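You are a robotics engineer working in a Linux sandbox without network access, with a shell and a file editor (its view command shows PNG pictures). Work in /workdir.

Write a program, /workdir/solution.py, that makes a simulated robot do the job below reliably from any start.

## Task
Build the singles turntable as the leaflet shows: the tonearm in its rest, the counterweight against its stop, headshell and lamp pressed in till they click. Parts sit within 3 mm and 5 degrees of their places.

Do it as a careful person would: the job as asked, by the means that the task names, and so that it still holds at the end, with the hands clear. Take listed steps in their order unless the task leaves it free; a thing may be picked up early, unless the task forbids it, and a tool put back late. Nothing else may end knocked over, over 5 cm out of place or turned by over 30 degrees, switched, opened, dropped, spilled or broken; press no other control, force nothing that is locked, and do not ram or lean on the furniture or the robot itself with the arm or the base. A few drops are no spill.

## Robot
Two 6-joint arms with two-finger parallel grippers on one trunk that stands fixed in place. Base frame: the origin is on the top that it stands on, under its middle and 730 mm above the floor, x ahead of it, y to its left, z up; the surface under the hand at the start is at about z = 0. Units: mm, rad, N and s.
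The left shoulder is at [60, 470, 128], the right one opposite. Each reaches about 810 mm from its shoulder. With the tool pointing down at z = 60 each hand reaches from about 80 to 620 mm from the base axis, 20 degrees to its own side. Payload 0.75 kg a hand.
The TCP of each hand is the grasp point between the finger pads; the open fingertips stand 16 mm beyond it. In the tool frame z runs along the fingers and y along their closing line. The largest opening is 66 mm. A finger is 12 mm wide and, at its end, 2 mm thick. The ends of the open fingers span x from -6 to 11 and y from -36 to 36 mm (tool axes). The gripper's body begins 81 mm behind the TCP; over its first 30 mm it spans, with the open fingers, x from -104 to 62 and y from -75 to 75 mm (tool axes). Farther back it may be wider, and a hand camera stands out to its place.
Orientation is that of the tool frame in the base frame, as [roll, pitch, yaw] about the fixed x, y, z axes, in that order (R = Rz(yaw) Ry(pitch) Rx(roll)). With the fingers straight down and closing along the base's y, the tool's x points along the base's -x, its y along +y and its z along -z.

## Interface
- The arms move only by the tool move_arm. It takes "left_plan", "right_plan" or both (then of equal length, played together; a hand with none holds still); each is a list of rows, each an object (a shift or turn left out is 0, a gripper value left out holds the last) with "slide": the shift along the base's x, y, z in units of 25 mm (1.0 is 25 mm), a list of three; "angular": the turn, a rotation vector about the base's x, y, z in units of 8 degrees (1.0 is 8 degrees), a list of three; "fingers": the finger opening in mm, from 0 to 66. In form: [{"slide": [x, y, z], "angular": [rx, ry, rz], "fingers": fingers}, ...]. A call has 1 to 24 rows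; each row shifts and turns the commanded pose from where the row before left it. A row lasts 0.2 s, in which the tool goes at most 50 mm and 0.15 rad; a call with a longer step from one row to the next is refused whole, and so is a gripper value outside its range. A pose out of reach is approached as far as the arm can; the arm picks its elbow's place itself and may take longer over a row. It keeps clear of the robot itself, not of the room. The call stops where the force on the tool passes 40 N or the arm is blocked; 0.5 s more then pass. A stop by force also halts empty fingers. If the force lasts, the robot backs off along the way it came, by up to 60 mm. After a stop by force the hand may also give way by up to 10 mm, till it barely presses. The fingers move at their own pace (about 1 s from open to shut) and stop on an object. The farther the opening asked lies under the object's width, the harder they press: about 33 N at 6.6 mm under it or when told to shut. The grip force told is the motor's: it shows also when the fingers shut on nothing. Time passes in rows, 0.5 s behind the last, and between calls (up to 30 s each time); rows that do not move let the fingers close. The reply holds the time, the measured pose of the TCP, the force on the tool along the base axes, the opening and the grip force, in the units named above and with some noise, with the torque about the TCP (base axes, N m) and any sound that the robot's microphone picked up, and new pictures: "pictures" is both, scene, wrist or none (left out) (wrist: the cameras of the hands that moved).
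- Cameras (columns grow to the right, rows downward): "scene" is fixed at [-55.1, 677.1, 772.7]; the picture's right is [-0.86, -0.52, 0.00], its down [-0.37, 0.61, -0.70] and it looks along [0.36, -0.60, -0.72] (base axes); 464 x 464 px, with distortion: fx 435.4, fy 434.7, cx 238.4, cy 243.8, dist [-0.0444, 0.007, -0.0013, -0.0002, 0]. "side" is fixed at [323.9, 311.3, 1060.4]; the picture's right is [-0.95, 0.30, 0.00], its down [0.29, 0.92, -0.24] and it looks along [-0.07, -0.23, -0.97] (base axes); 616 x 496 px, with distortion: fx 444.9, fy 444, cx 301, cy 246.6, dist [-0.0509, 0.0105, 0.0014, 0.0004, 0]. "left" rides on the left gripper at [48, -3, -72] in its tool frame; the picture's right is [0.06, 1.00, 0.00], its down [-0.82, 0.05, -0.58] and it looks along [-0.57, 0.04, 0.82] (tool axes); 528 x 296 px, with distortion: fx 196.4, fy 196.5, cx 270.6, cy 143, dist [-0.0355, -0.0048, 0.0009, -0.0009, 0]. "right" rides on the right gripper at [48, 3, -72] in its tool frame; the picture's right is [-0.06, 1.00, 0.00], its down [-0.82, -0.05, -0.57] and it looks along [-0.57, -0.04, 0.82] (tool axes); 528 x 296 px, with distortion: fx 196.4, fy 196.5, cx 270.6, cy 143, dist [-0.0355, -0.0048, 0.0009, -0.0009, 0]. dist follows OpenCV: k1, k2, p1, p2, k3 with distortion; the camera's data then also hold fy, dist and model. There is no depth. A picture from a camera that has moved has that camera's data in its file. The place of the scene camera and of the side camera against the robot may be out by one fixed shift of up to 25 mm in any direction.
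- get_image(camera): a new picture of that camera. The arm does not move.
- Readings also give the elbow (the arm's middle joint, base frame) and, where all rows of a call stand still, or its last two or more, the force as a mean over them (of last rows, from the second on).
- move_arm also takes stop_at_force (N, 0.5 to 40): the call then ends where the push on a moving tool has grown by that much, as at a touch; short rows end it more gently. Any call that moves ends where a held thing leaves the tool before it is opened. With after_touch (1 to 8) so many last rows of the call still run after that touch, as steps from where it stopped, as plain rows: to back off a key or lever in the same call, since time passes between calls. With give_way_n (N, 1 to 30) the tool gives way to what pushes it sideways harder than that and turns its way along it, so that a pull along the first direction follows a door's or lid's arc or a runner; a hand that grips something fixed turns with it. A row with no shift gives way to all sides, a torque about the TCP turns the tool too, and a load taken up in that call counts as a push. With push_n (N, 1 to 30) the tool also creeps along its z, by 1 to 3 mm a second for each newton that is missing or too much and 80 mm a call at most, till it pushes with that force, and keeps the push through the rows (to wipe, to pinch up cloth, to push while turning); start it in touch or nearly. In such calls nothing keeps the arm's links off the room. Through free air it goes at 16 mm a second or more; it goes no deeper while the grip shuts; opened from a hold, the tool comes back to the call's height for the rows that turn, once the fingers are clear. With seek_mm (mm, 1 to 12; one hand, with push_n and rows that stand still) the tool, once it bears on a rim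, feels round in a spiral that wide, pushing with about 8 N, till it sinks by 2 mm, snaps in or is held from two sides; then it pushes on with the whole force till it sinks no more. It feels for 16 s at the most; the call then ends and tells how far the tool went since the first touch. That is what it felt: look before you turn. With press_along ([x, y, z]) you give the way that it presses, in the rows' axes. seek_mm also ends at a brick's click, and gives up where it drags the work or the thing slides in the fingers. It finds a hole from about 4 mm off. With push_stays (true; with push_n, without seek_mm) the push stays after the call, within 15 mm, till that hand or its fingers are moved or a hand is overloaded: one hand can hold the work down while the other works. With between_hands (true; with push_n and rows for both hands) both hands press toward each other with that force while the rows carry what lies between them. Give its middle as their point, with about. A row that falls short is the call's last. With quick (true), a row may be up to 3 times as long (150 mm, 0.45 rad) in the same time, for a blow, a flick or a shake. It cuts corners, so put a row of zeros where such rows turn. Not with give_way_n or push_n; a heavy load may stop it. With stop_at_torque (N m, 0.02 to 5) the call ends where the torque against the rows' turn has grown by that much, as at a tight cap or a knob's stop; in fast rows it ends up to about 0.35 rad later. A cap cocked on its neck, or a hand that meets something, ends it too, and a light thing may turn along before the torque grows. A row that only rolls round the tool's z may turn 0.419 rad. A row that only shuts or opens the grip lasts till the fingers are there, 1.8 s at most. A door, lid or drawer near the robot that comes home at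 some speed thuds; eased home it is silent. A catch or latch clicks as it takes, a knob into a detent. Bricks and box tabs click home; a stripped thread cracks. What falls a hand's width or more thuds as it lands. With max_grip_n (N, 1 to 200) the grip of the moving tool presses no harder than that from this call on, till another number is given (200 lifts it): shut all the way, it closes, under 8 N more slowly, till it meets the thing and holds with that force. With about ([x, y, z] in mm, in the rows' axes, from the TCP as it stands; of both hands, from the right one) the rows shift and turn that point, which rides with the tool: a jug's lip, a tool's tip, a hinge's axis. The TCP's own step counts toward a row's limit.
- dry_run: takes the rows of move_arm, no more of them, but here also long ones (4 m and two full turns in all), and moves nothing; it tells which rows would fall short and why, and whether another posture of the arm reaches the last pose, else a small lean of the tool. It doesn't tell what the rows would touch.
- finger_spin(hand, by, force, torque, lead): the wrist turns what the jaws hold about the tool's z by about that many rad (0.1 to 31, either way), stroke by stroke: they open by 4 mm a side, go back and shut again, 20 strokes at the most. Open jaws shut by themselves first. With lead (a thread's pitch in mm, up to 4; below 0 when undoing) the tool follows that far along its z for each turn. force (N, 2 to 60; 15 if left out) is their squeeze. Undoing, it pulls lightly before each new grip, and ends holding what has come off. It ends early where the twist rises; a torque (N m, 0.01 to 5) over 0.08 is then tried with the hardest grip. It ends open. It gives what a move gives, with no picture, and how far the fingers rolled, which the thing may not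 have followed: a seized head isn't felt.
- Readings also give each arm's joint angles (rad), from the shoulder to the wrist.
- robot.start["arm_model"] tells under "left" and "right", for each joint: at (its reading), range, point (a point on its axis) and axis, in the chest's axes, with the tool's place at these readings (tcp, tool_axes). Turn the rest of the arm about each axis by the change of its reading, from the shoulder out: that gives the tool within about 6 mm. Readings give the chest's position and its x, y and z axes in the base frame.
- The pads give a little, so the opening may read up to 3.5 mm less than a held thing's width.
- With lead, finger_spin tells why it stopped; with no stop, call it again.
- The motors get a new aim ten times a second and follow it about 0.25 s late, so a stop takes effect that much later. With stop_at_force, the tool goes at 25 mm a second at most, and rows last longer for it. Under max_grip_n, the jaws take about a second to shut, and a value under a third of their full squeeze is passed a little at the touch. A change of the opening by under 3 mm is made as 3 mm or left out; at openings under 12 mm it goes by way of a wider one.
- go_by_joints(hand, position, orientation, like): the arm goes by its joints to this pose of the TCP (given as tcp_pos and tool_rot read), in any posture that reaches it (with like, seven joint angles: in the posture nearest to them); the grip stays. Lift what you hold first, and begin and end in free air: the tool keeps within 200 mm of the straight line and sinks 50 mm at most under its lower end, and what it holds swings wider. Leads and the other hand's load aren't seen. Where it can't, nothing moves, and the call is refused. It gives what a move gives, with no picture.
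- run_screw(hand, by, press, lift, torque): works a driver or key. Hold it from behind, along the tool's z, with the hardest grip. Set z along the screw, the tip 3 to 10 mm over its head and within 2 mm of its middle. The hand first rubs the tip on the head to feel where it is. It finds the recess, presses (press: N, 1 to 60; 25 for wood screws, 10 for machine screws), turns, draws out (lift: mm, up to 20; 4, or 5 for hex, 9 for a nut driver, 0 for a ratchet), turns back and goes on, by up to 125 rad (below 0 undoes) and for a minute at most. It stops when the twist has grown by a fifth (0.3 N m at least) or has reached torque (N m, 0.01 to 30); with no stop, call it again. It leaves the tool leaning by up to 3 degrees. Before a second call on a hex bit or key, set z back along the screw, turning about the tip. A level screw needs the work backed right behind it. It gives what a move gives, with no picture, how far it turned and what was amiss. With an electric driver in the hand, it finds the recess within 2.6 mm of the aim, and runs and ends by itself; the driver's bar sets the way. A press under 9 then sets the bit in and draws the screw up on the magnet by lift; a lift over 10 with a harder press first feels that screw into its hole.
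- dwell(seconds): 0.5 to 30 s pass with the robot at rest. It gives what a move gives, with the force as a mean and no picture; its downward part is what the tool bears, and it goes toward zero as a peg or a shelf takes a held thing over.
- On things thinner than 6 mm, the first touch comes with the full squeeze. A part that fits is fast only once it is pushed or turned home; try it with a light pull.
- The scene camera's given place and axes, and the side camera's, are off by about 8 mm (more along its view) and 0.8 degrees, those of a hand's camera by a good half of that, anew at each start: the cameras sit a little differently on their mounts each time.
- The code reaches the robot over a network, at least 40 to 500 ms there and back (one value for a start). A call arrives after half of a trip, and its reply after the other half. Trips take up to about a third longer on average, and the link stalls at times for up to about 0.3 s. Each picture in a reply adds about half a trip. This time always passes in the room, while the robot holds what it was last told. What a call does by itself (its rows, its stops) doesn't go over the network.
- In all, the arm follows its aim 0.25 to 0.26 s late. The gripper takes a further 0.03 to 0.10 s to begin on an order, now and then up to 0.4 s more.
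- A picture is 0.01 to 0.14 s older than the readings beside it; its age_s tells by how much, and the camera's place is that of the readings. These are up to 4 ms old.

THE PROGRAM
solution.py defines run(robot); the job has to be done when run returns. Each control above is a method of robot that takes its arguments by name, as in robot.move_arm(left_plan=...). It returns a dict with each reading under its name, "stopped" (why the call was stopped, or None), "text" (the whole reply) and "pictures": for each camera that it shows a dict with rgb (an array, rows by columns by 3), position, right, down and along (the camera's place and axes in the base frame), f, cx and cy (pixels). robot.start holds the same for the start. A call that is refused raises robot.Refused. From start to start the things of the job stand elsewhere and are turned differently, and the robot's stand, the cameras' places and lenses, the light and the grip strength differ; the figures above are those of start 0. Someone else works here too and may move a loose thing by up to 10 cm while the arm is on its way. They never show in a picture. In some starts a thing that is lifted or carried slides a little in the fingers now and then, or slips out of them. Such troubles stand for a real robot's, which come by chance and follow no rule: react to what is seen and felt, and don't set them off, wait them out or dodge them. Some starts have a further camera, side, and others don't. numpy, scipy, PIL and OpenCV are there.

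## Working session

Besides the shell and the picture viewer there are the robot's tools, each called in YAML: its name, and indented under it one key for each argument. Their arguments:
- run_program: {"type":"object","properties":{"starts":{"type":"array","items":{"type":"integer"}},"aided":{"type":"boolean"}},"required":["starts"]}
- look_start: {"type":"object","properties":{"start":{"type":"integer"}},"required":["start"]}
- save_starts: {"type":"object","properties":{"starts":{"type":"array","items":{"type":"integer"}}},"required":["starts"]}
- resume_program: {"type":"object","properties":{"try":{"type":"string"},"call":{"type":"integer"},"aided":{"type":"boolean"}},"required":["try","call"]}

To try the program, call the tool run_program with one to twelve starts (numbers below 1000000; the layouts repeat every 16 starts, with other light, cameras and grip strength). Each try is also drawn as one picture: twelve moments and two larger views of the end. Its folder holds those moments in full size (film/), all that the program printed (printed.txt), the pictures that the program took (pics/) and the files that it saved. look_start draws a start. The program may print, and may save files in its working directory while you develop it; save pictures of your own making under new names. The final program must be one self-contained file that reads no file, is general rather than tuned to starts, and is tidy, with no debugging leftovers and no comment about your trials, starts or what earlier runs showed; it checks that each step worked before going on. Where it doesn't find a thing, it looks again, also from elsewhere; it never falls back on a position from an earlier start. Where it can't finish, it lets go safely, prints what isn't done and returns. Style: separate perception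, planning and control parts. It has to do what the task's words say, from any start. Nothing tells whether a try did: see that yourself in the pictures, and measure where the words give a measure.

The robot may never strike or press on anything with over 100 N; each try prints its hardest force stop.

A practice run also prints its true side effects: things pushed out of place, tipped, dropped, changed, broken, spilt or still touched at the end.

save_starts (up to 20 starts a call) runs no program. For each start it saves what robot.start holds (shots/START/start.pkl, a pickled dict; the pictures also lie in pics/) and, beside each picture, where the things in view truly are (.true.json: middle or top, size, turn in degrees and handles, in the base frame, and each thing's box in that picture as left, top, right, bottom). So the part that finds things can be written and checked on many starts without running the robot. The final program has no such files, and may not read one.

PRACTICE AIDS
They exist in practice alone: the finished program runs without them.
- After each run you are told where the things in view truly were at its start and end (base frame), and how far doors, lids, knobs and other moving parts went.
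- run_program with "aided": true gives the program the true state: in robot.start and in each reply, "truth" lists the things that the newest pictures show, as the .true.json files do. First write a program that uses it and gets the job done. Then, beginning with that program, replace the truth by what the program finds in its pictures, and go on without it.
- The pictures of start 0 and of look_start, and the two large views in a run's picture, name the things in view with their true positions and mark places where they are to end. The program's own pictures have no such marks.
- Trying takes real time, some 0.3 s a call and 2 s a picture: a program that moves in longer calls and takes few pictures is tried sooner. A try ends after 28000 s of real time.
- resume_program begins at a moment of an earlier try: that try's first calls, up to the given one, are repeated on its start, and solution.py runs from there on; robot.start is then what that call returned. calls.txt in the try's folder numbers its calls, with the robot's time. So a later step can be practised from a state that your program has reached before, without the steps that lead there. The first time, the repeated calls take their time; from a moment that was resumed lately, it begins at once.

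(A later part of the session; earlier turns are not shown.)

```bash
cd /workdir && cat src/60_control.py
```

```text
# ======================================================================================
# Control
# ======================================================================================

class Arms:
    """Both arms. Their joints are soft and stick, so each joint is aimed ahead of where it is to go."""

    # How far each joint trails its aim: at least, and per mm of the hand's lever about it.
    SAG = np.array([[0, 6.8, 0, 0, 0, 0], [0, -0.061, -0.025, -0.05, -0.05, 0]]) / 1000
    FRICTION = np.array([[3, 6.4, 8.5, 3, 4.6, 2.6], [0, 0.026, 0, 0, 0, 0]]) / 1000
    STIFFNESS = np.array([200, 300, 290, 80, 80, 30]) * 1000     # N mm per rad

    def __init__(self, robot):
        self.robot, start = robot, robot.start
        chest = Pose(np.transpose(start["chest axes"]), start["chest position"])
        self.linkages = {hand: Linkage(start["arm_model"][hand], chest) for hand in HANDS}
        self.clicks, self.aims, self.ways = 0, {}, {}
        self.learnt = {hand: np.zeros((3, 6)) for hand in HANDS}
        self._read(start)
        self.mounts = {hand: self.told[hand].inv @ Picture(start["pictures"][hand]).told for hand in HANDS}
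        for hand in HANDS:
            self.relax(hand)

    def _read(self, reply):
        self.reply, self.postures, self.told = reply, {}, {}
        self.clicks += any(sound in str(reply.get("heard")) for sound in ("snap", "click"))
        for hand, linkage in self.linkages.items():
            self.told[hand] = Pose(Rotation.from_euler("xyz", reply[f"{hand}_tool_rot"]).as_matrix(),
                                   reply[f"{hand}_tcp_pos"])
            rough = linkage.angles(reply[f"{hand}_joint angles"])
            fine = linkage.solve(self.told[hand], rough)
            angles = fine if fine is not None and np.abs(fine - rough).max() < 0.05 else rough
            self.postures[hand] = Posture(angles, reply[f"{hand}_finger_gap"])

    def angles(self, hand):
        return self.postures[hand].angles

    def gap(self, hand):
        return self.postures[hand].gap

    def view(self, hand):
        return View(hand, Picture(self.robot.get_image(camera=hand)["pictures"][hand]), self.postures)

    def _lead(self, hand, angles, ways):
        """How far ahead each joint is aimed when it moves the given way: 1, -1, or 0 for rest."""
        points, axes, tool = self.linkages[hand].chain(angles)
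        lever = np.cross(tool(-110 * Z) - points, axes)[:, 2]
        friction = self.FRICTION[0] + self.FRICTION[1] * np.abs(lever)
        return self.SAG[0] + self.SAG[1] * lever + ways * friction + self.learnt[hand][ways, range(6)]

    def relax(self, hand):
        """Aim an arm so that it rests where it is. This ends any push and makes its aim known again."""
        self.ways[hand] = np.zeros(6, int)
        self.aims[hand] = self.angles(hand) + self._lead(hand, self.angles(hand), self.ways[hand])
        pose = self.linkages[hand].pose(self.aims[hand])
        try:
            self._read(self.robot.go_by_joints(hand=hand, position=pose.t.tolist(),
                                               orientation=Rotation.from_matrix(pose.R).as_euler("xyz").tolist(),
                                               like=list(self.reply[f"{hand}_joint angles"])))
        except self.robot.Refused:
            self.aims[hand] = self.angles(hand)

    def _play(self, hand, rows, **options):
        """Play rows, and tell why they stopped early, if they did."""
        for first in range(0, len(rows), 24):
            try:
                self._read(self.robot.move_arm(**{f"{hand}_plan": rows[first:first + 24]}, **options))
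                stopped = self.reply["stopped"]
            except self.robot.Refused as refusal:
                stopped = str(refusal)
            if stopped:
                self.relax(hand)
                return stopped
        return None

    def _rows(self, hand, start, end, stride, eased=False):
        """Rows that take the aim from one posture to another, joint by joint in step."""
        for count in itertools.count(1):
            shares = np.r_[:count, count - np.array([0.5, 0.2, 0] if eased else [0])] / count
            poses = [self.linkages[hand].pose(start + share * (end - start)) for share in shares]
            steps = np.array([a.step_to(b) for a, b in zip(poses, poses[1:])])
            if np.linalg.norm(steps.reshape(-1, 2, 3) / [[stride], [stride / 260]], axis=2).max() < 1:
                return [{"slide": (step[:3] / 25).tolist(), "angular": (np.degrees(step[3:]) / 8).tolist()}
                        for step in steps]

    def follow(self, hand, stops, stride, learn=False):
        """Pass through some postures by so many mm a row, and tell why the arm stopped early, if it did.

        Before a joint turns round, its aim crosses the friction band. With learn, the final miss corrects later aims.
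        """
        last, ways, aim, rows = self.angles(hand), self.ways[hand], self.aims[hand], []
        for index, stop in enumerate(stops):
            onward = np.where(np.abs(stop - last) > 0.0015, np.sign(stop - last), ways).astype(int)
            if (onward != ways).any():
                ready = aim + 0.85 * (self._lead(hand, last, onward) - self._lead(hand, last, ways))
                rows += self._rows(hand, aim, ready, 20)
                aim = ready
            end = stop + self._lead(hand, stop, onward)
            rows += self._rows(hand, aim, end, stride, index == len(stops) - 1)
            last, ways, aim = stop, onward, end
        self.aims[hand], self.ways[hand] = aim, ways
        stopped = self._play(hand, rows)
        if learn and not stopped:
            self.learnt[hand][ways, range(6)] += 0.6 * np.clip(last - self.angles(hand), -0.008, 0.008)
        elif stride > 25:
            self.learnt[hand] *= 0.5
        return stopped

    def fingers(self, hand, opening):
        self._play(hand, [{"fingers": float(opening)}, {}])

    def press(self, hand, way, force, reach):
        """Creep along a way, for about so many mm at most, till the tool pushes with the force."""
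        if not self._play(hand, [{}] * min(7 + int(reach / 3), 24), push_n=force, press_along=way.tolist()):
            self.relax(hand)

    def push(self, hand, angles, force, point):
        """Aim at a posture and, beyond it, by as much as each joint gives when a point of the tool exerts a force."""
        points, axes, tool = self.linkages[hand].chain(angles)
        self.ways[hand] = np.zeros(6, int)
        aim = angles + self._lead(hand, angles, self.ways[hand]) + np.cross(axes, tool(point) - points) @ force / self.STIFFNESS
        rows, self.aims[hand] = self._rows(hand, self.aims[hand], aim, 2.5), aim
        return self._play(hand, rows + [{}] * 3)

    def seek(self, hand, way, force):
        """Feel round for a hole, and press into it."""
        if not self._play(hand, [{}], push_n=force, press_along=way.tolist(), seek_mm=4):
            self.relax(hand)


class Motion:
    """Moves the hands among the things, in the coordinates of the estimate."""

    BRISK, STEADY, SLOW = 30, 12, 4     # mm a row

    def __init__(self, arms, world):
        self.arms, self.world = arms, world
        self.grips, self.lost = {}, {}

    def tool(self, hand):
        return self.world.tool(hand, self.arms.angles(hand))

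    def pose(self, name):
        """Where a thing is now, held or not."""
        parent = self.world.parent[name]
        return self.tool(parent) @ self.world.mean[name] if parent in HANDS else self.world.pose(name)

    def planner(self, hand):
        return Planner(self.world, hand, self.arms.postures[OTHER[hand]])

    def lose(self, name):
        """Strike a thing from the estimate, and note where to look for it first."""
        self.lost[name] = self.pose(name)(SHAPES[name].centre)
        self.world.forget(name)

    def check_load(self, hand):
        """Give up on a held part if the fingers have shut behind it."""
        for name in self.world.children(hand):
            if self.arms.gap(hand) < self.grips[hand].least:
                self.lose(name)
                raise Unable(f"the {name} has slipped out of the fingers")

    def _follow(self, hand, stops, stride, learn=False):
        stopped = self.arms.follow(hand, stops, stride, learn)
        if stopped and self.world.children(hand):
            self.arms.fingers(hand, 0)
        self.check_load(hand)
        if stopped:
            raise Unable(f"the {hand} arm was stopped on its way ({stopped})")

    def travel(self, hand, goal):
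        """Take an arm through free air to a posture; an idle other arm first goes home."""
        if not self.world.children(OTHER[hand]):
            self.go_home(OTHER[hand])
        self._travel(hand, goal)

    def go_home(self, hand):
        if np.abs(self.arms.angles(hand) - home(self.world, hand)).max() > 0.1:
            self._travel(hand, home(self.world, hand))

    def _travel(self, hand, goal):
        if goal is None:
            raise Unable("a pose is out of reach")
        self._follow(hand, self.planner(hand).route(self.arms.angles(hand), goal, self.arms.gap(hand)), self.BRISK)
        if np.abs(self.arms.angles(hand) - goal).max() > 0.08:
            raise Unable(f"the {hand} arm has not got to where it was sent")

    def _line(self, hand, start, end):
        """The postures along a straight line, without the first."""
        count = 1 + int(np.linalg.norm(end.t - start.t) / 18)
        stops = [self.world.angles_for(hand, start.toward(end, (step + 1) / count), self.arms.angles(hand))
                 for step in range(count)]
        if any(stop is None for stop in stops):
            raise Unable("a pose is out of reach")
        return stops

    def slide(self, hand, tool, stride=STEADY):
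        """Move a hand in a straight line."""
        self._follow(hand, self._line(hand, self.tool(hand), tool), stride)

    def back_off(self, hand):
        self.slide(hand, backed(self.tool(hand), STANDOFF))

    def move(self, hand, tool):
        """Move a hand straight to a pose that is near, and else by a planned way."""
        step = self.tool(hand).step_to(tool)
        if np.linalg.norm(step[:3]) < STANDOFF and np.linalg.norm(step[3:]) < 0.15:
            self.slide(hand, tool)
        else:
            self.travel(hand, self.world.angles_for(hand, tool))

    def home_in(self, hand, tool, way, points, tolerance):
        """Bring a hand slowly along a way to a pose, again and again till some points of it miss by little."""
        before, counted = tool.moved(-7 * way), np.eye(3) - 0.5 * np.outer(way, way)
        for attempt in range(5):
            self._follow(hand, self._line(hand, self.tool(hand), before) + self._line(hand, before, tool), self.SLOW, True)
            miss = np.linalg.norm((self.tool(hand)(points) - tool(points)) @ counted, axis=1).max()
            if miss < tolerance * (1 + attempt / 4):
                break
        return miss

    def shove(self, hand, line, way, point, forces):
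        """Push along a way with growing forces till something clicks or gives way, and tell whether it clicked.

        The tool is kept on the line through a pose; the force acts at a point of the tool.
        """
        clicks, start = self.arms.clicks, self.tool(hand)(point) @ way
        for force in forces:
            depth = self.tool(hand)(point) @ way
            angles = self.world.angles_for(hand, line.moved(way * (depth - line(point) @ way)), self.arms.angles(hand))
            if (angles is None or depth > start + 8 or self.arms.push(hand, angles, force * way, point)
                    or self.arms.clicks > clicks):
                break
        self.arms.relax(hand)
        return self.arms.clicks > clicks
```

```bash
cd /workdir && cat src/00_head.py src/20_models.py src/35_world.py; cat dev/dims.json
```

```text
"""Assemble the singles turntable with two arms and their hand cameras.

The file has five parts: geometry, the models of the things, perception, planning and control,
followed by the job itself. Lengths are in mm, forces in N, angles in rad unless a name says otherwise.
"""
import copy
import itertools
from dataclasses import dataclass
from functools import cached_property

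import cv2
import numpy as np
from scipy.linalg import block_diag
from scipy.spatial import ConvexHull
from scipy.spatial.transform import Rotation
from scipy.stats import qmc

# ======================================================================================
# The things. Each is described in its own frame; the kit's frames have x to its back and z up.
# ======================================================================================

(TABLE, TEAL, MAT, BLACK, SILVER, STEEL, BRASS, WOOD, RED, YELLOW, WHITE, BAND, DULL, HOLE, PAPER, FINGER,
 UNKNOWN) = range(17)
NONDESCRIPT = (DULL, UNKNOWN)

# For each material: its mean lightness, red against green and yellow against blue, then the lower triangle
# of the Cholesky factor of their covariance.
TONES = np.array([
$TONES])
TONE_MEAN = TONES[:, :3]
TONE_WHITENING = np.linalg.inv([[[a, 0, 0], [b, c, 0], [d, e, f]] for a, b, c, d, e, f in TONES[:, 3:]])
TONE_PEAK = np.log(np.linalg.det(TONE_WHITENING))

ORIGIN = np.zeros(3)
DECK = $ph
BEARING = np.array([$bx, $by, DECK])
SOCKET = np.array([$sx, $sy, DECK])
PIVOT = np.array([$vx, $vy, DECK])
REST = np.array([$rx, $ry, DECK])
TUBE = np.array([0, 0, $tz])


def hole(axis, through, radius):
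    """The dark mouth of a hole in a face that looks along the axis."""
    return rod(axis, through, 0, 0.1, radius, HOLE)


def block(centre, half_x, half_y, heights, material, trust=1.0):
    x, y, z = centre
    return box((x - half_x, x + half_x), (y - half_y, y + half_y), np.add(heights, z), material, trust)


PLINTH = Shape([
    block(ORIGIN, $px, $py, ($pz0, DECK), TEAL, 0.5),
    block(ORIGIN, 110, 142, (0, $pz0), UNKNOWN, 0),
    rod(Z, BEARING, 0, 0.1, $matr, MAT),
    rod(Z, BEARING, 0, $bearh, $bearr, BRASS),
    hole(Z, BEARING + $bearh * Z, $bearo),
    rod(Z, SOCKET, 0, $sh, $sr, BLACK),
    hole(Z, SOCKET + $sh * Z, 3.3),
    rod(Z, PIVOT, 0, $flh, $flr, SILVER),
    rod(Z, PIVOT, $flh, $vh, $vr, BLACK),
    rod(Z, PIVOT, $vh, $pinh, $pinr, STEEL),
    rod(Z, REST, 0, $rh, $rr, BLACK),
    block(REST, $rt, $rw, ($rh, $rb), BLACK),
    block(REST + $rm * Y, $rt, $rp, ($rb, $rtop), BLACK),
    block(REST - $rm * Y, $rt, $rp, ($rb, $rtop), BLACK)])

BOARD = Shape([
    block(ORIGIN, $bX, $bY, (0, $bh), WOOD),
    rod(Z, ($h1x, $h1y, 0), $bh, $h1h, $h1r, WOOD),
    hole(Z, ($h1x, $h1y, $h1h), $h1o),
    rod(Z, ($h2x, $h2y, 0), $bh, $h2h, $h2r, WOOD),
    hole(Z, ($h2x, $h2y, $h2h), $h2o),
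    rod(Z, ($tx, $ty, 0), $bh, $th, $tr, WOOD, 0.5),
    rod(Z, ($tx, $ty, 0), $th, 46, 4.5, WOOD, 0),
    block(($fx, $ty, 0), 4, 8, ($bh, 60), UNKNOWN, 0),
    block(($kx, $ky, 0), $kX, $kY, ($bh, $kh), WOOD, 0.5)])

LEAFLET = Shape([
    Hull([(x + back, y, z) for x, z in (($Lx0, 0), ($Lx1, $Lh)) for y in (-$Lw, $Lw) for back in (0, 2)], PAPER, 0.3),
    *(Hull([(x, y + side, z) for x, z in (($Wx0, 0), ($Wx1, 0), ($Wx2, $Wh)) for side in (-1, 1)], PAPER, 0.3)
      for y in (-$Wy, $Wy))])

HUB = Shape([
    rod(Z, ORIGIN, 0, $hub0, $shr, STEEL),
    rod(Z, ORIGIN, $hub0, $hub1, $hubr, WHITE),
    rod(Z, ORIGIN, $hub1, $hubT, $spr, STEEL),
    rod(Z, ORIGIN, $hubT, $hubL, $spr, STEEL, 0.5, $sptip)], is_round=True)

PLATTER = Shape([
    rod(Z, ORIGIN, $Pb0, $Pbh - 0.2, $Pbr, DULL, 0),
    rod(Z, ORIGIN, $Pbh - 0.2, $Pbh, $Pbr, SILVER),
    hole(Z, $Pbh * Z, $Po),
    *(block(ORIGIN, *half, heights, material, trust) for half in ((73, $Psw), ($Psw, 73))
      for heights, material, trust in ((($Psz0, $Psz1 - 0.2), DULL, 0), (($Psz1 - 0.2, $Psz1), SILVER, 1))),
    rod(Z, ORIGIN, 0, $Ph - 0.2, 87, DULL, 0, bore=71.5),
    rod(Z, ORIGIN, $Ph - 0.2, $Ph, $Pmr, BLACK, bore=$Pmi)])

ADAPTER = Shape([
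    rod(Z, ORIGIN, 0, $ah1, $ar, YELLOW),
    rod(Z, ORIGIN, $ah1, $ah2, $ar, YELLOW, 0.3, $ar1),
    rod(Z, ORIGIN, $ah2, $ah, $ar1, YELLOW, 0.3, $ar2),
    hole(Z, $ah * Z, $ao),
    hole(-Z, ORIGIN, $ao0)], is_round=True)

TONEARM = Shape([
    rod(Z, ORIGIN, 0, $Hh, $Hr, SILVER),
    rod(X, TUBE, $fr1, 0, $tubr, SILVER),
    rod(X, TUBE, $fr0, $fr1, $frr, BLACK),
    rod(X, TUBE, 9, $st1, $str, BLACK),
    rod(X, TUBE, $st1, $stub1, $stubr, STEEL)])

WEIGHT = Shape([
    rod(Z, ORIGIN, -$cwh, $cwh, $cwr, BRASS),
    hole(Z, $cwh * Z, $cwo),
    hole(-Z, -$cwh * Z, $cwo)], is_round=True)

HEADSHELL = Shape([
    box(($hs0, $hs1), (-$hsw, $hsw), ($hsz0, $hsz1), RED),
    box(($hb0, $hb1), (-$hbw, $hbw), ($hbz, $hsz0), RED),
    rod(X, ORIGIN, $cl0, $cl1, $clr, BLACK),
    rod(X, ORIGIN, $cl1, $pl1, $plr, STEEL)])

LAMP = Shape([
    rod(Z, ORIGIN, 0, $l0, $lpr, STEEL),
    rod(Z, ORIGIN, $l0, $l1, $lr, SILVER),
    rod(Z, ORIGIN, $l1, $l2, $lbr, BAND),
    rod(Z, ORIGIN, $l2, $l3, $lr, SILVER),
    rod(Z, ORIGIN, $l3, $lL, $lr, SILVER, 1.0, $lcr)], is_round=True)

SHAPES = {"plinth": PLINTH, "board": BOARD, "leaflet": LEAFLET, "hub": HUB, "platter": PLATTER, "adapter": ADAPTER,
          "tonearm": TONEARM, "weight": WEIGHT, "headshell": HEADSHELL, "lamp": LAMP}

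# Where the parts that have a cradle on the board lie in it.
CRADLES = {"tonearm": Pose(t=($tx, $ty, $th)),
           "weight": Pose(turn(Y, 90), (70, -6, 32)),
           "headshell": Pose(t=(-50.5, -5, 39.5))}

STOCKED_BOARD = Shape(BOARD.solids + [solid.placed(pose) for name, pose in CRADLES.items()
                                      for solid in SHAPES[name].solids])

# The middle of each round part's bulk on its axis: turned end over end about it, the part looks much the same.
BULK = {"hub": 35.5, "adapter": 5.0, "lamp": 28.0}

# The robot: each finger in the tool's frame when shut, the gripper's body, the fingers' span, the mast and an arm.
FINGERS = [Shape([
    Hull([(x, side * y, 16) for x in (-2.72, 7.1) for y in (0, 1.67)]
         + [(x, side * y, -60) for x in (-30.39, 22.22) for y in (7.74, 35.26)], FINGER),
    rod(side * Y, (12, 0, -50), 4, 36, 14, UNKNOWN, 0),
    box((-22, 22), (side * 8, side * 38), (-81, -57), UNKNOWN, 0)]) for side in (-1, 1)]
GRIPPER = Shape([box((-38, 28), (-77, 77), (-106, -76), UNKNOWN, 0), box((20, 63), (-13, 13), (-94, -70), UNKNOWN, 0),
                 box((-118, -36), (-26, 26), (-144, -96), UNKNOWN, 0), box((-42, 42), (-42, 42), (-215, -106), UNKNOWN, 0)])
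SPAN = Shape([Hull([(x, y, 18) for x in (-5, 9) for y in (-37, 37)]
                   + [(x, y, -81) for x in (-34, 28) for y in (-72, 72)], UNKNOWN, 0)])
MAST = Shape([rod(Z, ORIGIN, 0, 75, 62, UNKNOWN, 0), rod(Z, ORIGIN, 75, 900, 36, UNKNOWN, 0)])
FOOT = Shape([rod(Z, ORIGIN, 0, 25, 125, UNKNOWN, 0), rod(Z, ORIGIN, 25, 150, 85, UNKNOWN, 0)])
UPPER_ARM = Shape([rod(Z, ORIGIN, 0, 306, 60, UNKNOWN, 0)])
FOREARM = Shape([rod(Z, ORIGIN, 0, 300, 45, UNKNOWN, 0, 40)])


def finger_parts(tool, opening):
    return [(finger, tool @ Pose(t=side * opening / 2 * Y)) for side, finger in zip((-1, 1), FINGERS)]


def arm_parts(linkage, angles):
    """The foot, the upper arm and the forearm as (shape, pose)."""
    shoulder, _, elbow, wrist = linkage.chain(angles)[0][:4]
    return [(FOOT, Pose(t=shoulder * [1, 1, 0])), (UPPER_ARM, Pose(swing(Z, elbow - shoulder), shoulder)),
            (FOREARM, Pose(swing(Z, wrist - elbow), elbow))]
HANDS = ("left", "right")
OTHER = {"left": "right", "right": "left"}
FINGER_NAMES = {hand: [f"{hand} finger {index}" for index in (0, 1)] for hand in HANDS}

# Rounds of a fit: each is a search width and the falling tolerances with which edges are matched, in pixels.
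NEAR = ((9, (4, 2.5, 1.8)), (5, (1.8, 1.3)), (4, (1, 0.8, 0.8)))
FAR = ((36, (20, 14, 10)), (20, (9, 6, 4))) + NEAR


def spread(shift, angle):
    """The covariance of a small change of pose, from its spreads in mm and degrees."""
    return np.diag(np.r_[np.broadcast_to(shift, 3), np.radians(np.broadcast_to(angle, 3))] ** 2)


# How a thing may shift unseen: one that lies anyhow, one that can only slide on the table, and one in the fingers.
TUMBLING = spread(4, 12)
SLIDING = spread((6, 6, 0.02), (0.01, 0.01, 3))
SLIPPING = spread((4, 0.4, 4), (3, 10, 3))


@dataclass
class Posture:
    """What an arm's motors read."""
    angles: np.ndarray
    gap: float


@dataclass(eq=False)
class View:
    """A hand camera's picture with the postures that both arms had."""
    hand: str
    picture: Picture
    postures: dict


class World:
    """A joint estimate of where the things are and of how the arms and their cameras differ from the readings.

    Each entry of mean is a Pose or a vector and has its rows in one covariance. A thing's pose is kept in the
    frame of its parent: the base (None), the plinth or a hand. Each view has an entry for the error of its own.
    A thing's slack is the covariance of a shift that it may undergo unseen.
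    """

    WANDER = spread(0.9, 0.25)

    def __init__(self, linkages, mounts):
        self.linkages = linkages
        self.mean, self.sizes, self.parent, self.slack, self.views = {}, {}, {}, {}, []
        self.covariance = np.zeros((0, 0))
        for hand in HANDS:
            offsets, sags = np.radians([1.2, 1.2, 1.5, 3, 2, 2]), np.full(6, 0.008)
            self._add((hand, "joints"), np.zeros(12), np.diag(np.r_[offsets, sags] ** 2))
            self._add((hand, "tool"), Pose(), spread(2.0, 0.4))
            self._add((hand, "mount"), mounts[hand], spread(4.0, 0.4))

    # ---- bookkeeping

    def copy(self):
        other = copy.copy(self)
        for name in ("mean", "sizes", "parent", "slack", "views", "covariance"):
            setattr(other, name, getattr(self, name).copy())
        return other

    def adopt(self, other):
        vars(self).update(vars(other.copy()))

    def _rows(self, key):
        start = sum(itertools.islice(self.sizes.values(), list(self.sizes).index(key)))
        return slice(start, start + self.sizes[key])

    def _add(self, key, value, covariance):
        self.mean[key], self.sizes[key] = value, len(covariance)
        self.covariance = block_diag(self.covariance, covariance)

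    def _drop(self, key):
        rows = self._rows(key)
        self.covariance = np.delete(np.delete(self.covariance, rows, 0), rows, 1)
        del self.mean[key], self.sizes[key]

    def doubt(self, key, covariance):
        self.covariance[self._rows(key), self._rows(key)] += covariance

    def loosen(self, name, share=1.0):
        self.doubt(name, share ** 2 * self.slack[name])

    def put(self, name, pose, slack, parent=None, share=1.0):
        """Set a thing anew, doubted by a share of its slack."""
        self.forget(name)
        self._add(name, pose, share ** 2 * slack)
        self.parent[name], self.slack[name] = parent, slack

    def forget(self, name):
        if name in self.parent:
            self._drop(name)
            del self.parent[name], self.slack[name]

    def add_view(self, view):
        """Take in a view; its error is the more like that of the hand's last view the nearer the two are."""
        last, share = self._last_view(view.hand, view.postures[view.hand].angles)
        self._add(view, np.zeros(6), (1 - share ** 2) * self.WANDER)
        if last:
            old, new = self._rows(last), self._rows(view)
            self.mean[view] = share * self.mean[last]
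            self.covariance[new] += share * self.covariance[old]
            self.covariance[:, new] += share * self.covariance[:, old]
        self.views.append(view)
        for name in self.parent:
            self.doubt(name, spread(0.04, 0.01))

    def drop_views(self):
        """Let go of all views but each hand's last."""
        last = {view.hand: view for view in self.views}.values()
        for view in self.views:
            if view not in last:
                self._drop(view)
        self.views = list(last)

    # ---- the arms

    def _last_view(self, hand, angles):
        for view in reversed(self.views):
            if view.hand == hand:
                linkage = self.linkages[hand]
                step = linkage.pose(angles).step_to(linkage.pose(view.postures[hand].angles))
                return view, 0.97 * np.exp(-np.linalg.norm(step * [1, 1, 1, 250, 250, 250]) / 200)
        return None, 0.0

    def _joint_errors(self, hand, angles):
        """How the offsets and the sags of the joints enter their true angles."""
        return np.hstack([np.eye(6), np.diag(self.linkages[hand].jacobian(angles)[2] / 300)])

    def tool(self, hand, angles, view=None):
        """The tool's true pose at these readings."""
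        last, share = (view, 1.0) if view else self._last_view(hand, angles)
        true = angles + self._joint_errors(hand, angles) @ self.mean[hand, "joints"]
        pose = self.linkages[hand].pose(true) @ self.mean[hand, "tool"]
        return pose.nudged(share * self.mean[last]) if last else pose

    def angles_for(self, hand, pose, like=None):
        """The readings at which the tool truly has this pose, or None out of reach."""
        linkage = self.linkages[hand]
        true = linkage.solve(pose @ self.mean[hand, "tool"].inv, like)
        if true is None:
            return None
        angles = true - self._joint_errors(hand, true) @ self.mean[hand, "joints"]
        for _ in range(2):
            slopes = linkage.jacobian(true) / [[200], [200], [200], [1], [1], [1]]
            miss = self.tool(hand, angles).step_to(pose) / [200, 200, 200, 1, 1, 1]
            angles = angles + np.linalg.solve(slopes.T @ slopes + 1e-4 * np.eye(6), slopes.T @ miss)
        return angles

    def view_tool(self, view, hand=None):
        hand = hand or view.hand
        return self.tool(hand, view.postures[hand].angles, view if hand == view.hand else None)

    def camera(self, view):
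        return self.view_tool(view) @ self.mean[view.hand, "mount"]

    # ---- the things

    def _parent_pose(self, name, view):
        parent = self.parent[name]
        return Pose() if parent is None else self.view_tool(view, parent) if parent in HANDS else self.mean[parent]

    def pose(self, name, view=None):
        """A thing's pose in the base frame; a held thing needs the view that tells its hand's posture."""
        return self._parent_pose(name, view) @ self.mean[name]

    def centre(self, name):
        return self.pose(name)(SHAPES[name].centre)

    def children(self, parent):
        return [name for name in self.parent if self.parent[name] == parent]

    def standing(self, without=()):
        """The things that no hand holds, by name, as (shape, pose)."""
        return {name: (SHAPES[name], self.pose(name)) for name, parent in self.parent.items()
                if parent not in HANDS and name not in without}

    def scene(self, view, without=()):
        """All that a view may show, by name, as (solids, pose)."""
        things = {name: (SHAPES[name].solids, self.pose(name, view)) for name in self.parent if name not in without}
        things["mast"] = MAST.solids, Pose()
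        for hand, posture in view.postures.items():
            tool = self.view_tool(view, hand)
            for index, (shape, pose) in enumerate(arm_parts(self.linkages[hand], posture.angles)):
                things[f"{hand} arm {index}"] = shape.solids, pose
            if hand != view.hand:
                things["other hand"] = GRIPPER.solids + ([] if self.children(hand) else SPAN.solids), tool
            if hand == view.hand or self.children(hand):
                for name, (shape, pose) in zip(FINGER_NAMES[hand], finger_parts(tool, posture.gap)):
                    things[name] = shape.solids, pose
        return things

    # ---- fitting to pictures

    def _linearise(self, view, names, search):
        """The edges of the named things in a view, and how they move in it with each entry of the estimate."""
        scene, camera = self.scene(view), self.camera(view)
        order, things = list(scene), list(scene.values())
        measure_cast(view.picture, things, camera)
        edges = Edges(view.picture, things, camera, [order.index(name) for name in names if name in scene], search)
        if not len(edges.owner):
            return None
        slopes = edges.slopes(camera)

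        def effect(origin, axes=np.eye(3)):
            return np.c_[slopes @ axes, np.cross(edges.world - origin, slopes) @ axes]

        jacobian = np.zeros((len(slopes), len(self.covariance)))
        jacobian[:, self._rows((view.hand, "mount"))] = -effect(camera.t, self.view_tool(view).R)
        edges.names = np.array(order, object)[edges.owner]
        for name in set(edges.names) & set(self.parent):
            own, parent = edges.names == name, self.parent[name]
            jacobian[own, self._rows(name)] = effect(scene[name][1].t, self._parent_pose(name, view).R)[own]
            if parent in self.parent:
                jacobian[own, self._rows(parent)] = effect(self.mean[parent].t)[own]
        for hand, posture in view.postures.items():
            carried = np.isin(edges.names, FINGER_NAMES[hand] + self.children(hand))[:, None] - 1.0 * (hand == view.hand)
            tool = self.view_tool(view, hand)
            last, share = (view, 1.0) if hand == view.hand else self._last_view(hand, posture.angles)
            by_joints = self.linkages[hand].jacobian(posture.angles) @ self._joint_errors(hand, posture.angles)
            jacobian[:, self._rows((hand, "tool"))] = carried * effect(tool.t, tool.R)
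            jacobian[:, self._rows((hand, "joints"))] = carried * effect(tool.t) @ by_joints
            if last:
                jacobian[:, self._rows(last)] = carried * effect(tool.t) * share
        _, solid, count = np.unique(edges.owner * 100 + edges.solid, return_inverse=True, return_counts=True)
        edges.weight = edges.trust / (1 + count[solid] / 40)
        return edges, jacobian

    def fit(self, views, names, rounds=NEAR):
        """Bring the estimate into line with the edges of the named things in the views, and tell each one's support."""
        prior = np.linalg.inv(self.covariance)
        total = np.zeros(len(prior))
        for search, blurs in rounds:
            seen = [pair for pair in (self._linearise(view, names, search) for view in views) if pair]
            step = np.zeros(len(prior))
            for blur in blurs:
                information, pull = prior.copy(), -prior @ total
                for edges, jacobian in seen:
                    offset, sure = edges.assign(jacobian @ step, blur)
                    weighted = jacobian * (0.6 * sure * edges.weight / blur ** 2)[:, None]
                    information += weighted.T @ jacobian
                    pull += weighted.T @ offset
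                step = np.linalg.solve(information, pull)
            total += step
            for key, value in self.mean.items():
                change = step[self._rows(key)]
                self.mean[key] = value.nudged(change) if isinstance(value, Pose) else value + change
        self.covariance = np.linalg.inv(information)
        self.covariance = (self.covariance + self.covariance.T) / 2
        found, count = dict.fromkeys(names, 0.0), dict.fromkeys(names, 0.0)
        for edges, jacobian in seen:
            sure = edges.assign(jacobian @ step, 0.9)[1]
            for name in names:
                own = edges.names == name
                found[name] += edges.trust[own] @ sure[own]
                count[name] += edges.trust[own].sum()
        return {name: Support(found[name] / max(count[name], 1e-6), count[name]) for name in names}


@dataclass
class Support:
    """The share of a thing's edges that the pictures bear out, and how many were in view."""
    share: float
    count: float

    @property
    def weak(self):
        return self.count > 15 and self.share < 0.6

    @property
    def denies(self):
        return self.count > 15 and self.share < 0.3
{"ph": 45.83072641486533, "pz0": 10.0061199628758, "px": 116.17912573308725, "py": 148.63577460433783, "bx": 5.297442565892992, "by": 40.43372022146584, "matr": 90.92233782559737, "bearr": 11.600333476917285, "bearh": 4.3764497074120925, "bearo": 4.052965279287485, "sx": -96.79112249426781, "sy": -34.55016950801114, "sr": 9.168341227176136, "sh": 12.061985845914787, "vx": 70.71320891502138, "vy": -104.77353071942714, "flr": 20.43825885495827, "flh": 6.306651562993941, "vr": 14.585874926516771, "vh": 26.028022794866448, "pinr": 4.782750175490105, "pinh": 46.93454952034723, "rx": -21.62179725112554, "ry":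 -104.80176857567999, "rr": 3.5692407614598505, "rh": 47.12890908728978, "rw": 7.62994058275381, "rt": 3.7064489798479876, "rb": 51.214721016840485, "rm": 6.902869680686963, "rp": 1.1357164743833454, "rtop": 60.91891548617663, "bh": 16, "bX": 120, "bY": 110, "h1x": 70.58304324242678, "h1y": 65.46101891241521, "h1r": 11.83676807193746, "h1h": 48.33350196219769, "h1o": 4.222108688879096, "h2x": -4.708036583652756, "h2y": 65.37975896831585, "h2r": 11.898108302770869, "h2h": 30.327217877506744, "h2o": 3.2137959564594203, "tx": 55.19669620392073, "ty": -76.55451738609699, "tr": 13.543764607422863, "th": 25.388978543707907, "fx": -43, "kx": -78.06925638114602, "ky": -5.051374988170461, "kX": 18.794517730746566, "kY": 11.71556710120415, "kh": 23.5067880741934, "Lx0": -91.68155803169985, "Lx1": 50.720176654870855, "Lh": 265, "Lw": 209.81984133448668, "hubr": 24.970061736757412, "hub0": 29.575573217185823, "hub1": 41.268856108132155, "spr": 3.308235138328041, "shr": 3.2342564630706305, "hubL": 77.2192662767755, "Pb0": 10.2, "Pbh": 25.329470356413083, "Pbr": 20.14466788254557, "Po": 3.3179616226745696, "Psw": 5.85, "Psz0": 16.0, "Psz1": 24.0, "Pm0": 24.329604592431505, "Pr": 84.94952445614159, "Pi": 73.08314355206939, "Ph": 24.848049797813584, "Pmr": 85.09602313798526, "Pmi": 73.01972019094316, "ar": 18.48635969376497, "ah": 14.8, "ah1": 9.949924899058916, "ar0": 18.5, "ar1": 11, "ah2": 13.4, "ar2": 4.5, "ao": 3.1583430842402342, "ao0": 3.4479464296620796, "Hr": 12.902926189710579, "Hh": 37.687607927891335, "tz": 29.43208291792674, "tubr": 4.195374836617082, "fr0": -125.48263510249775, "fr1": -108.8567460712186, "frr": 7.740968408838975, "st1": 19.651637261708352, "str": 7.661955828441461, "stubr": 4.808889942797481, "stub1": 48.75838617319612, "cwr": 15.752939410497268, "cwh": 10.30636560355507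, "cwo": 4.994479938346115, "hs0": -48.36863074123748, "hs1": -10.69843320475427, "hsw": 9.35269554062927, "hsz0": 1.509739084175692, "hsz1": 4.327383051177332, "hb0": -44.29747049022539, "hb1": -12.732487500310631, "hbw": 8.1395623240052, "hbz": -14.60633168922059, "cl0": -11.885085992100857, "cl1": -4.747429599148017, "clr": 6.564060851693276, "plr": 3.493844166300659, "pl1": 5.681039135781497, "lr": 7.1, "l0": 12, "l1": 35, "l2": 41.5, "lL": 47, "lpr": 2.3, "lbr": 7.3, "lcr": 6.4, "Wx0": -98.75544452780521, "Wx1": 97.10565670331464, "Wx2": 6.339245094703492, "Wh": 184.28844948246677, "Wy": 209.06825623450672, "hubT": 74.73005704861086, "sptip": 1.8, "l3": 45.5}
```

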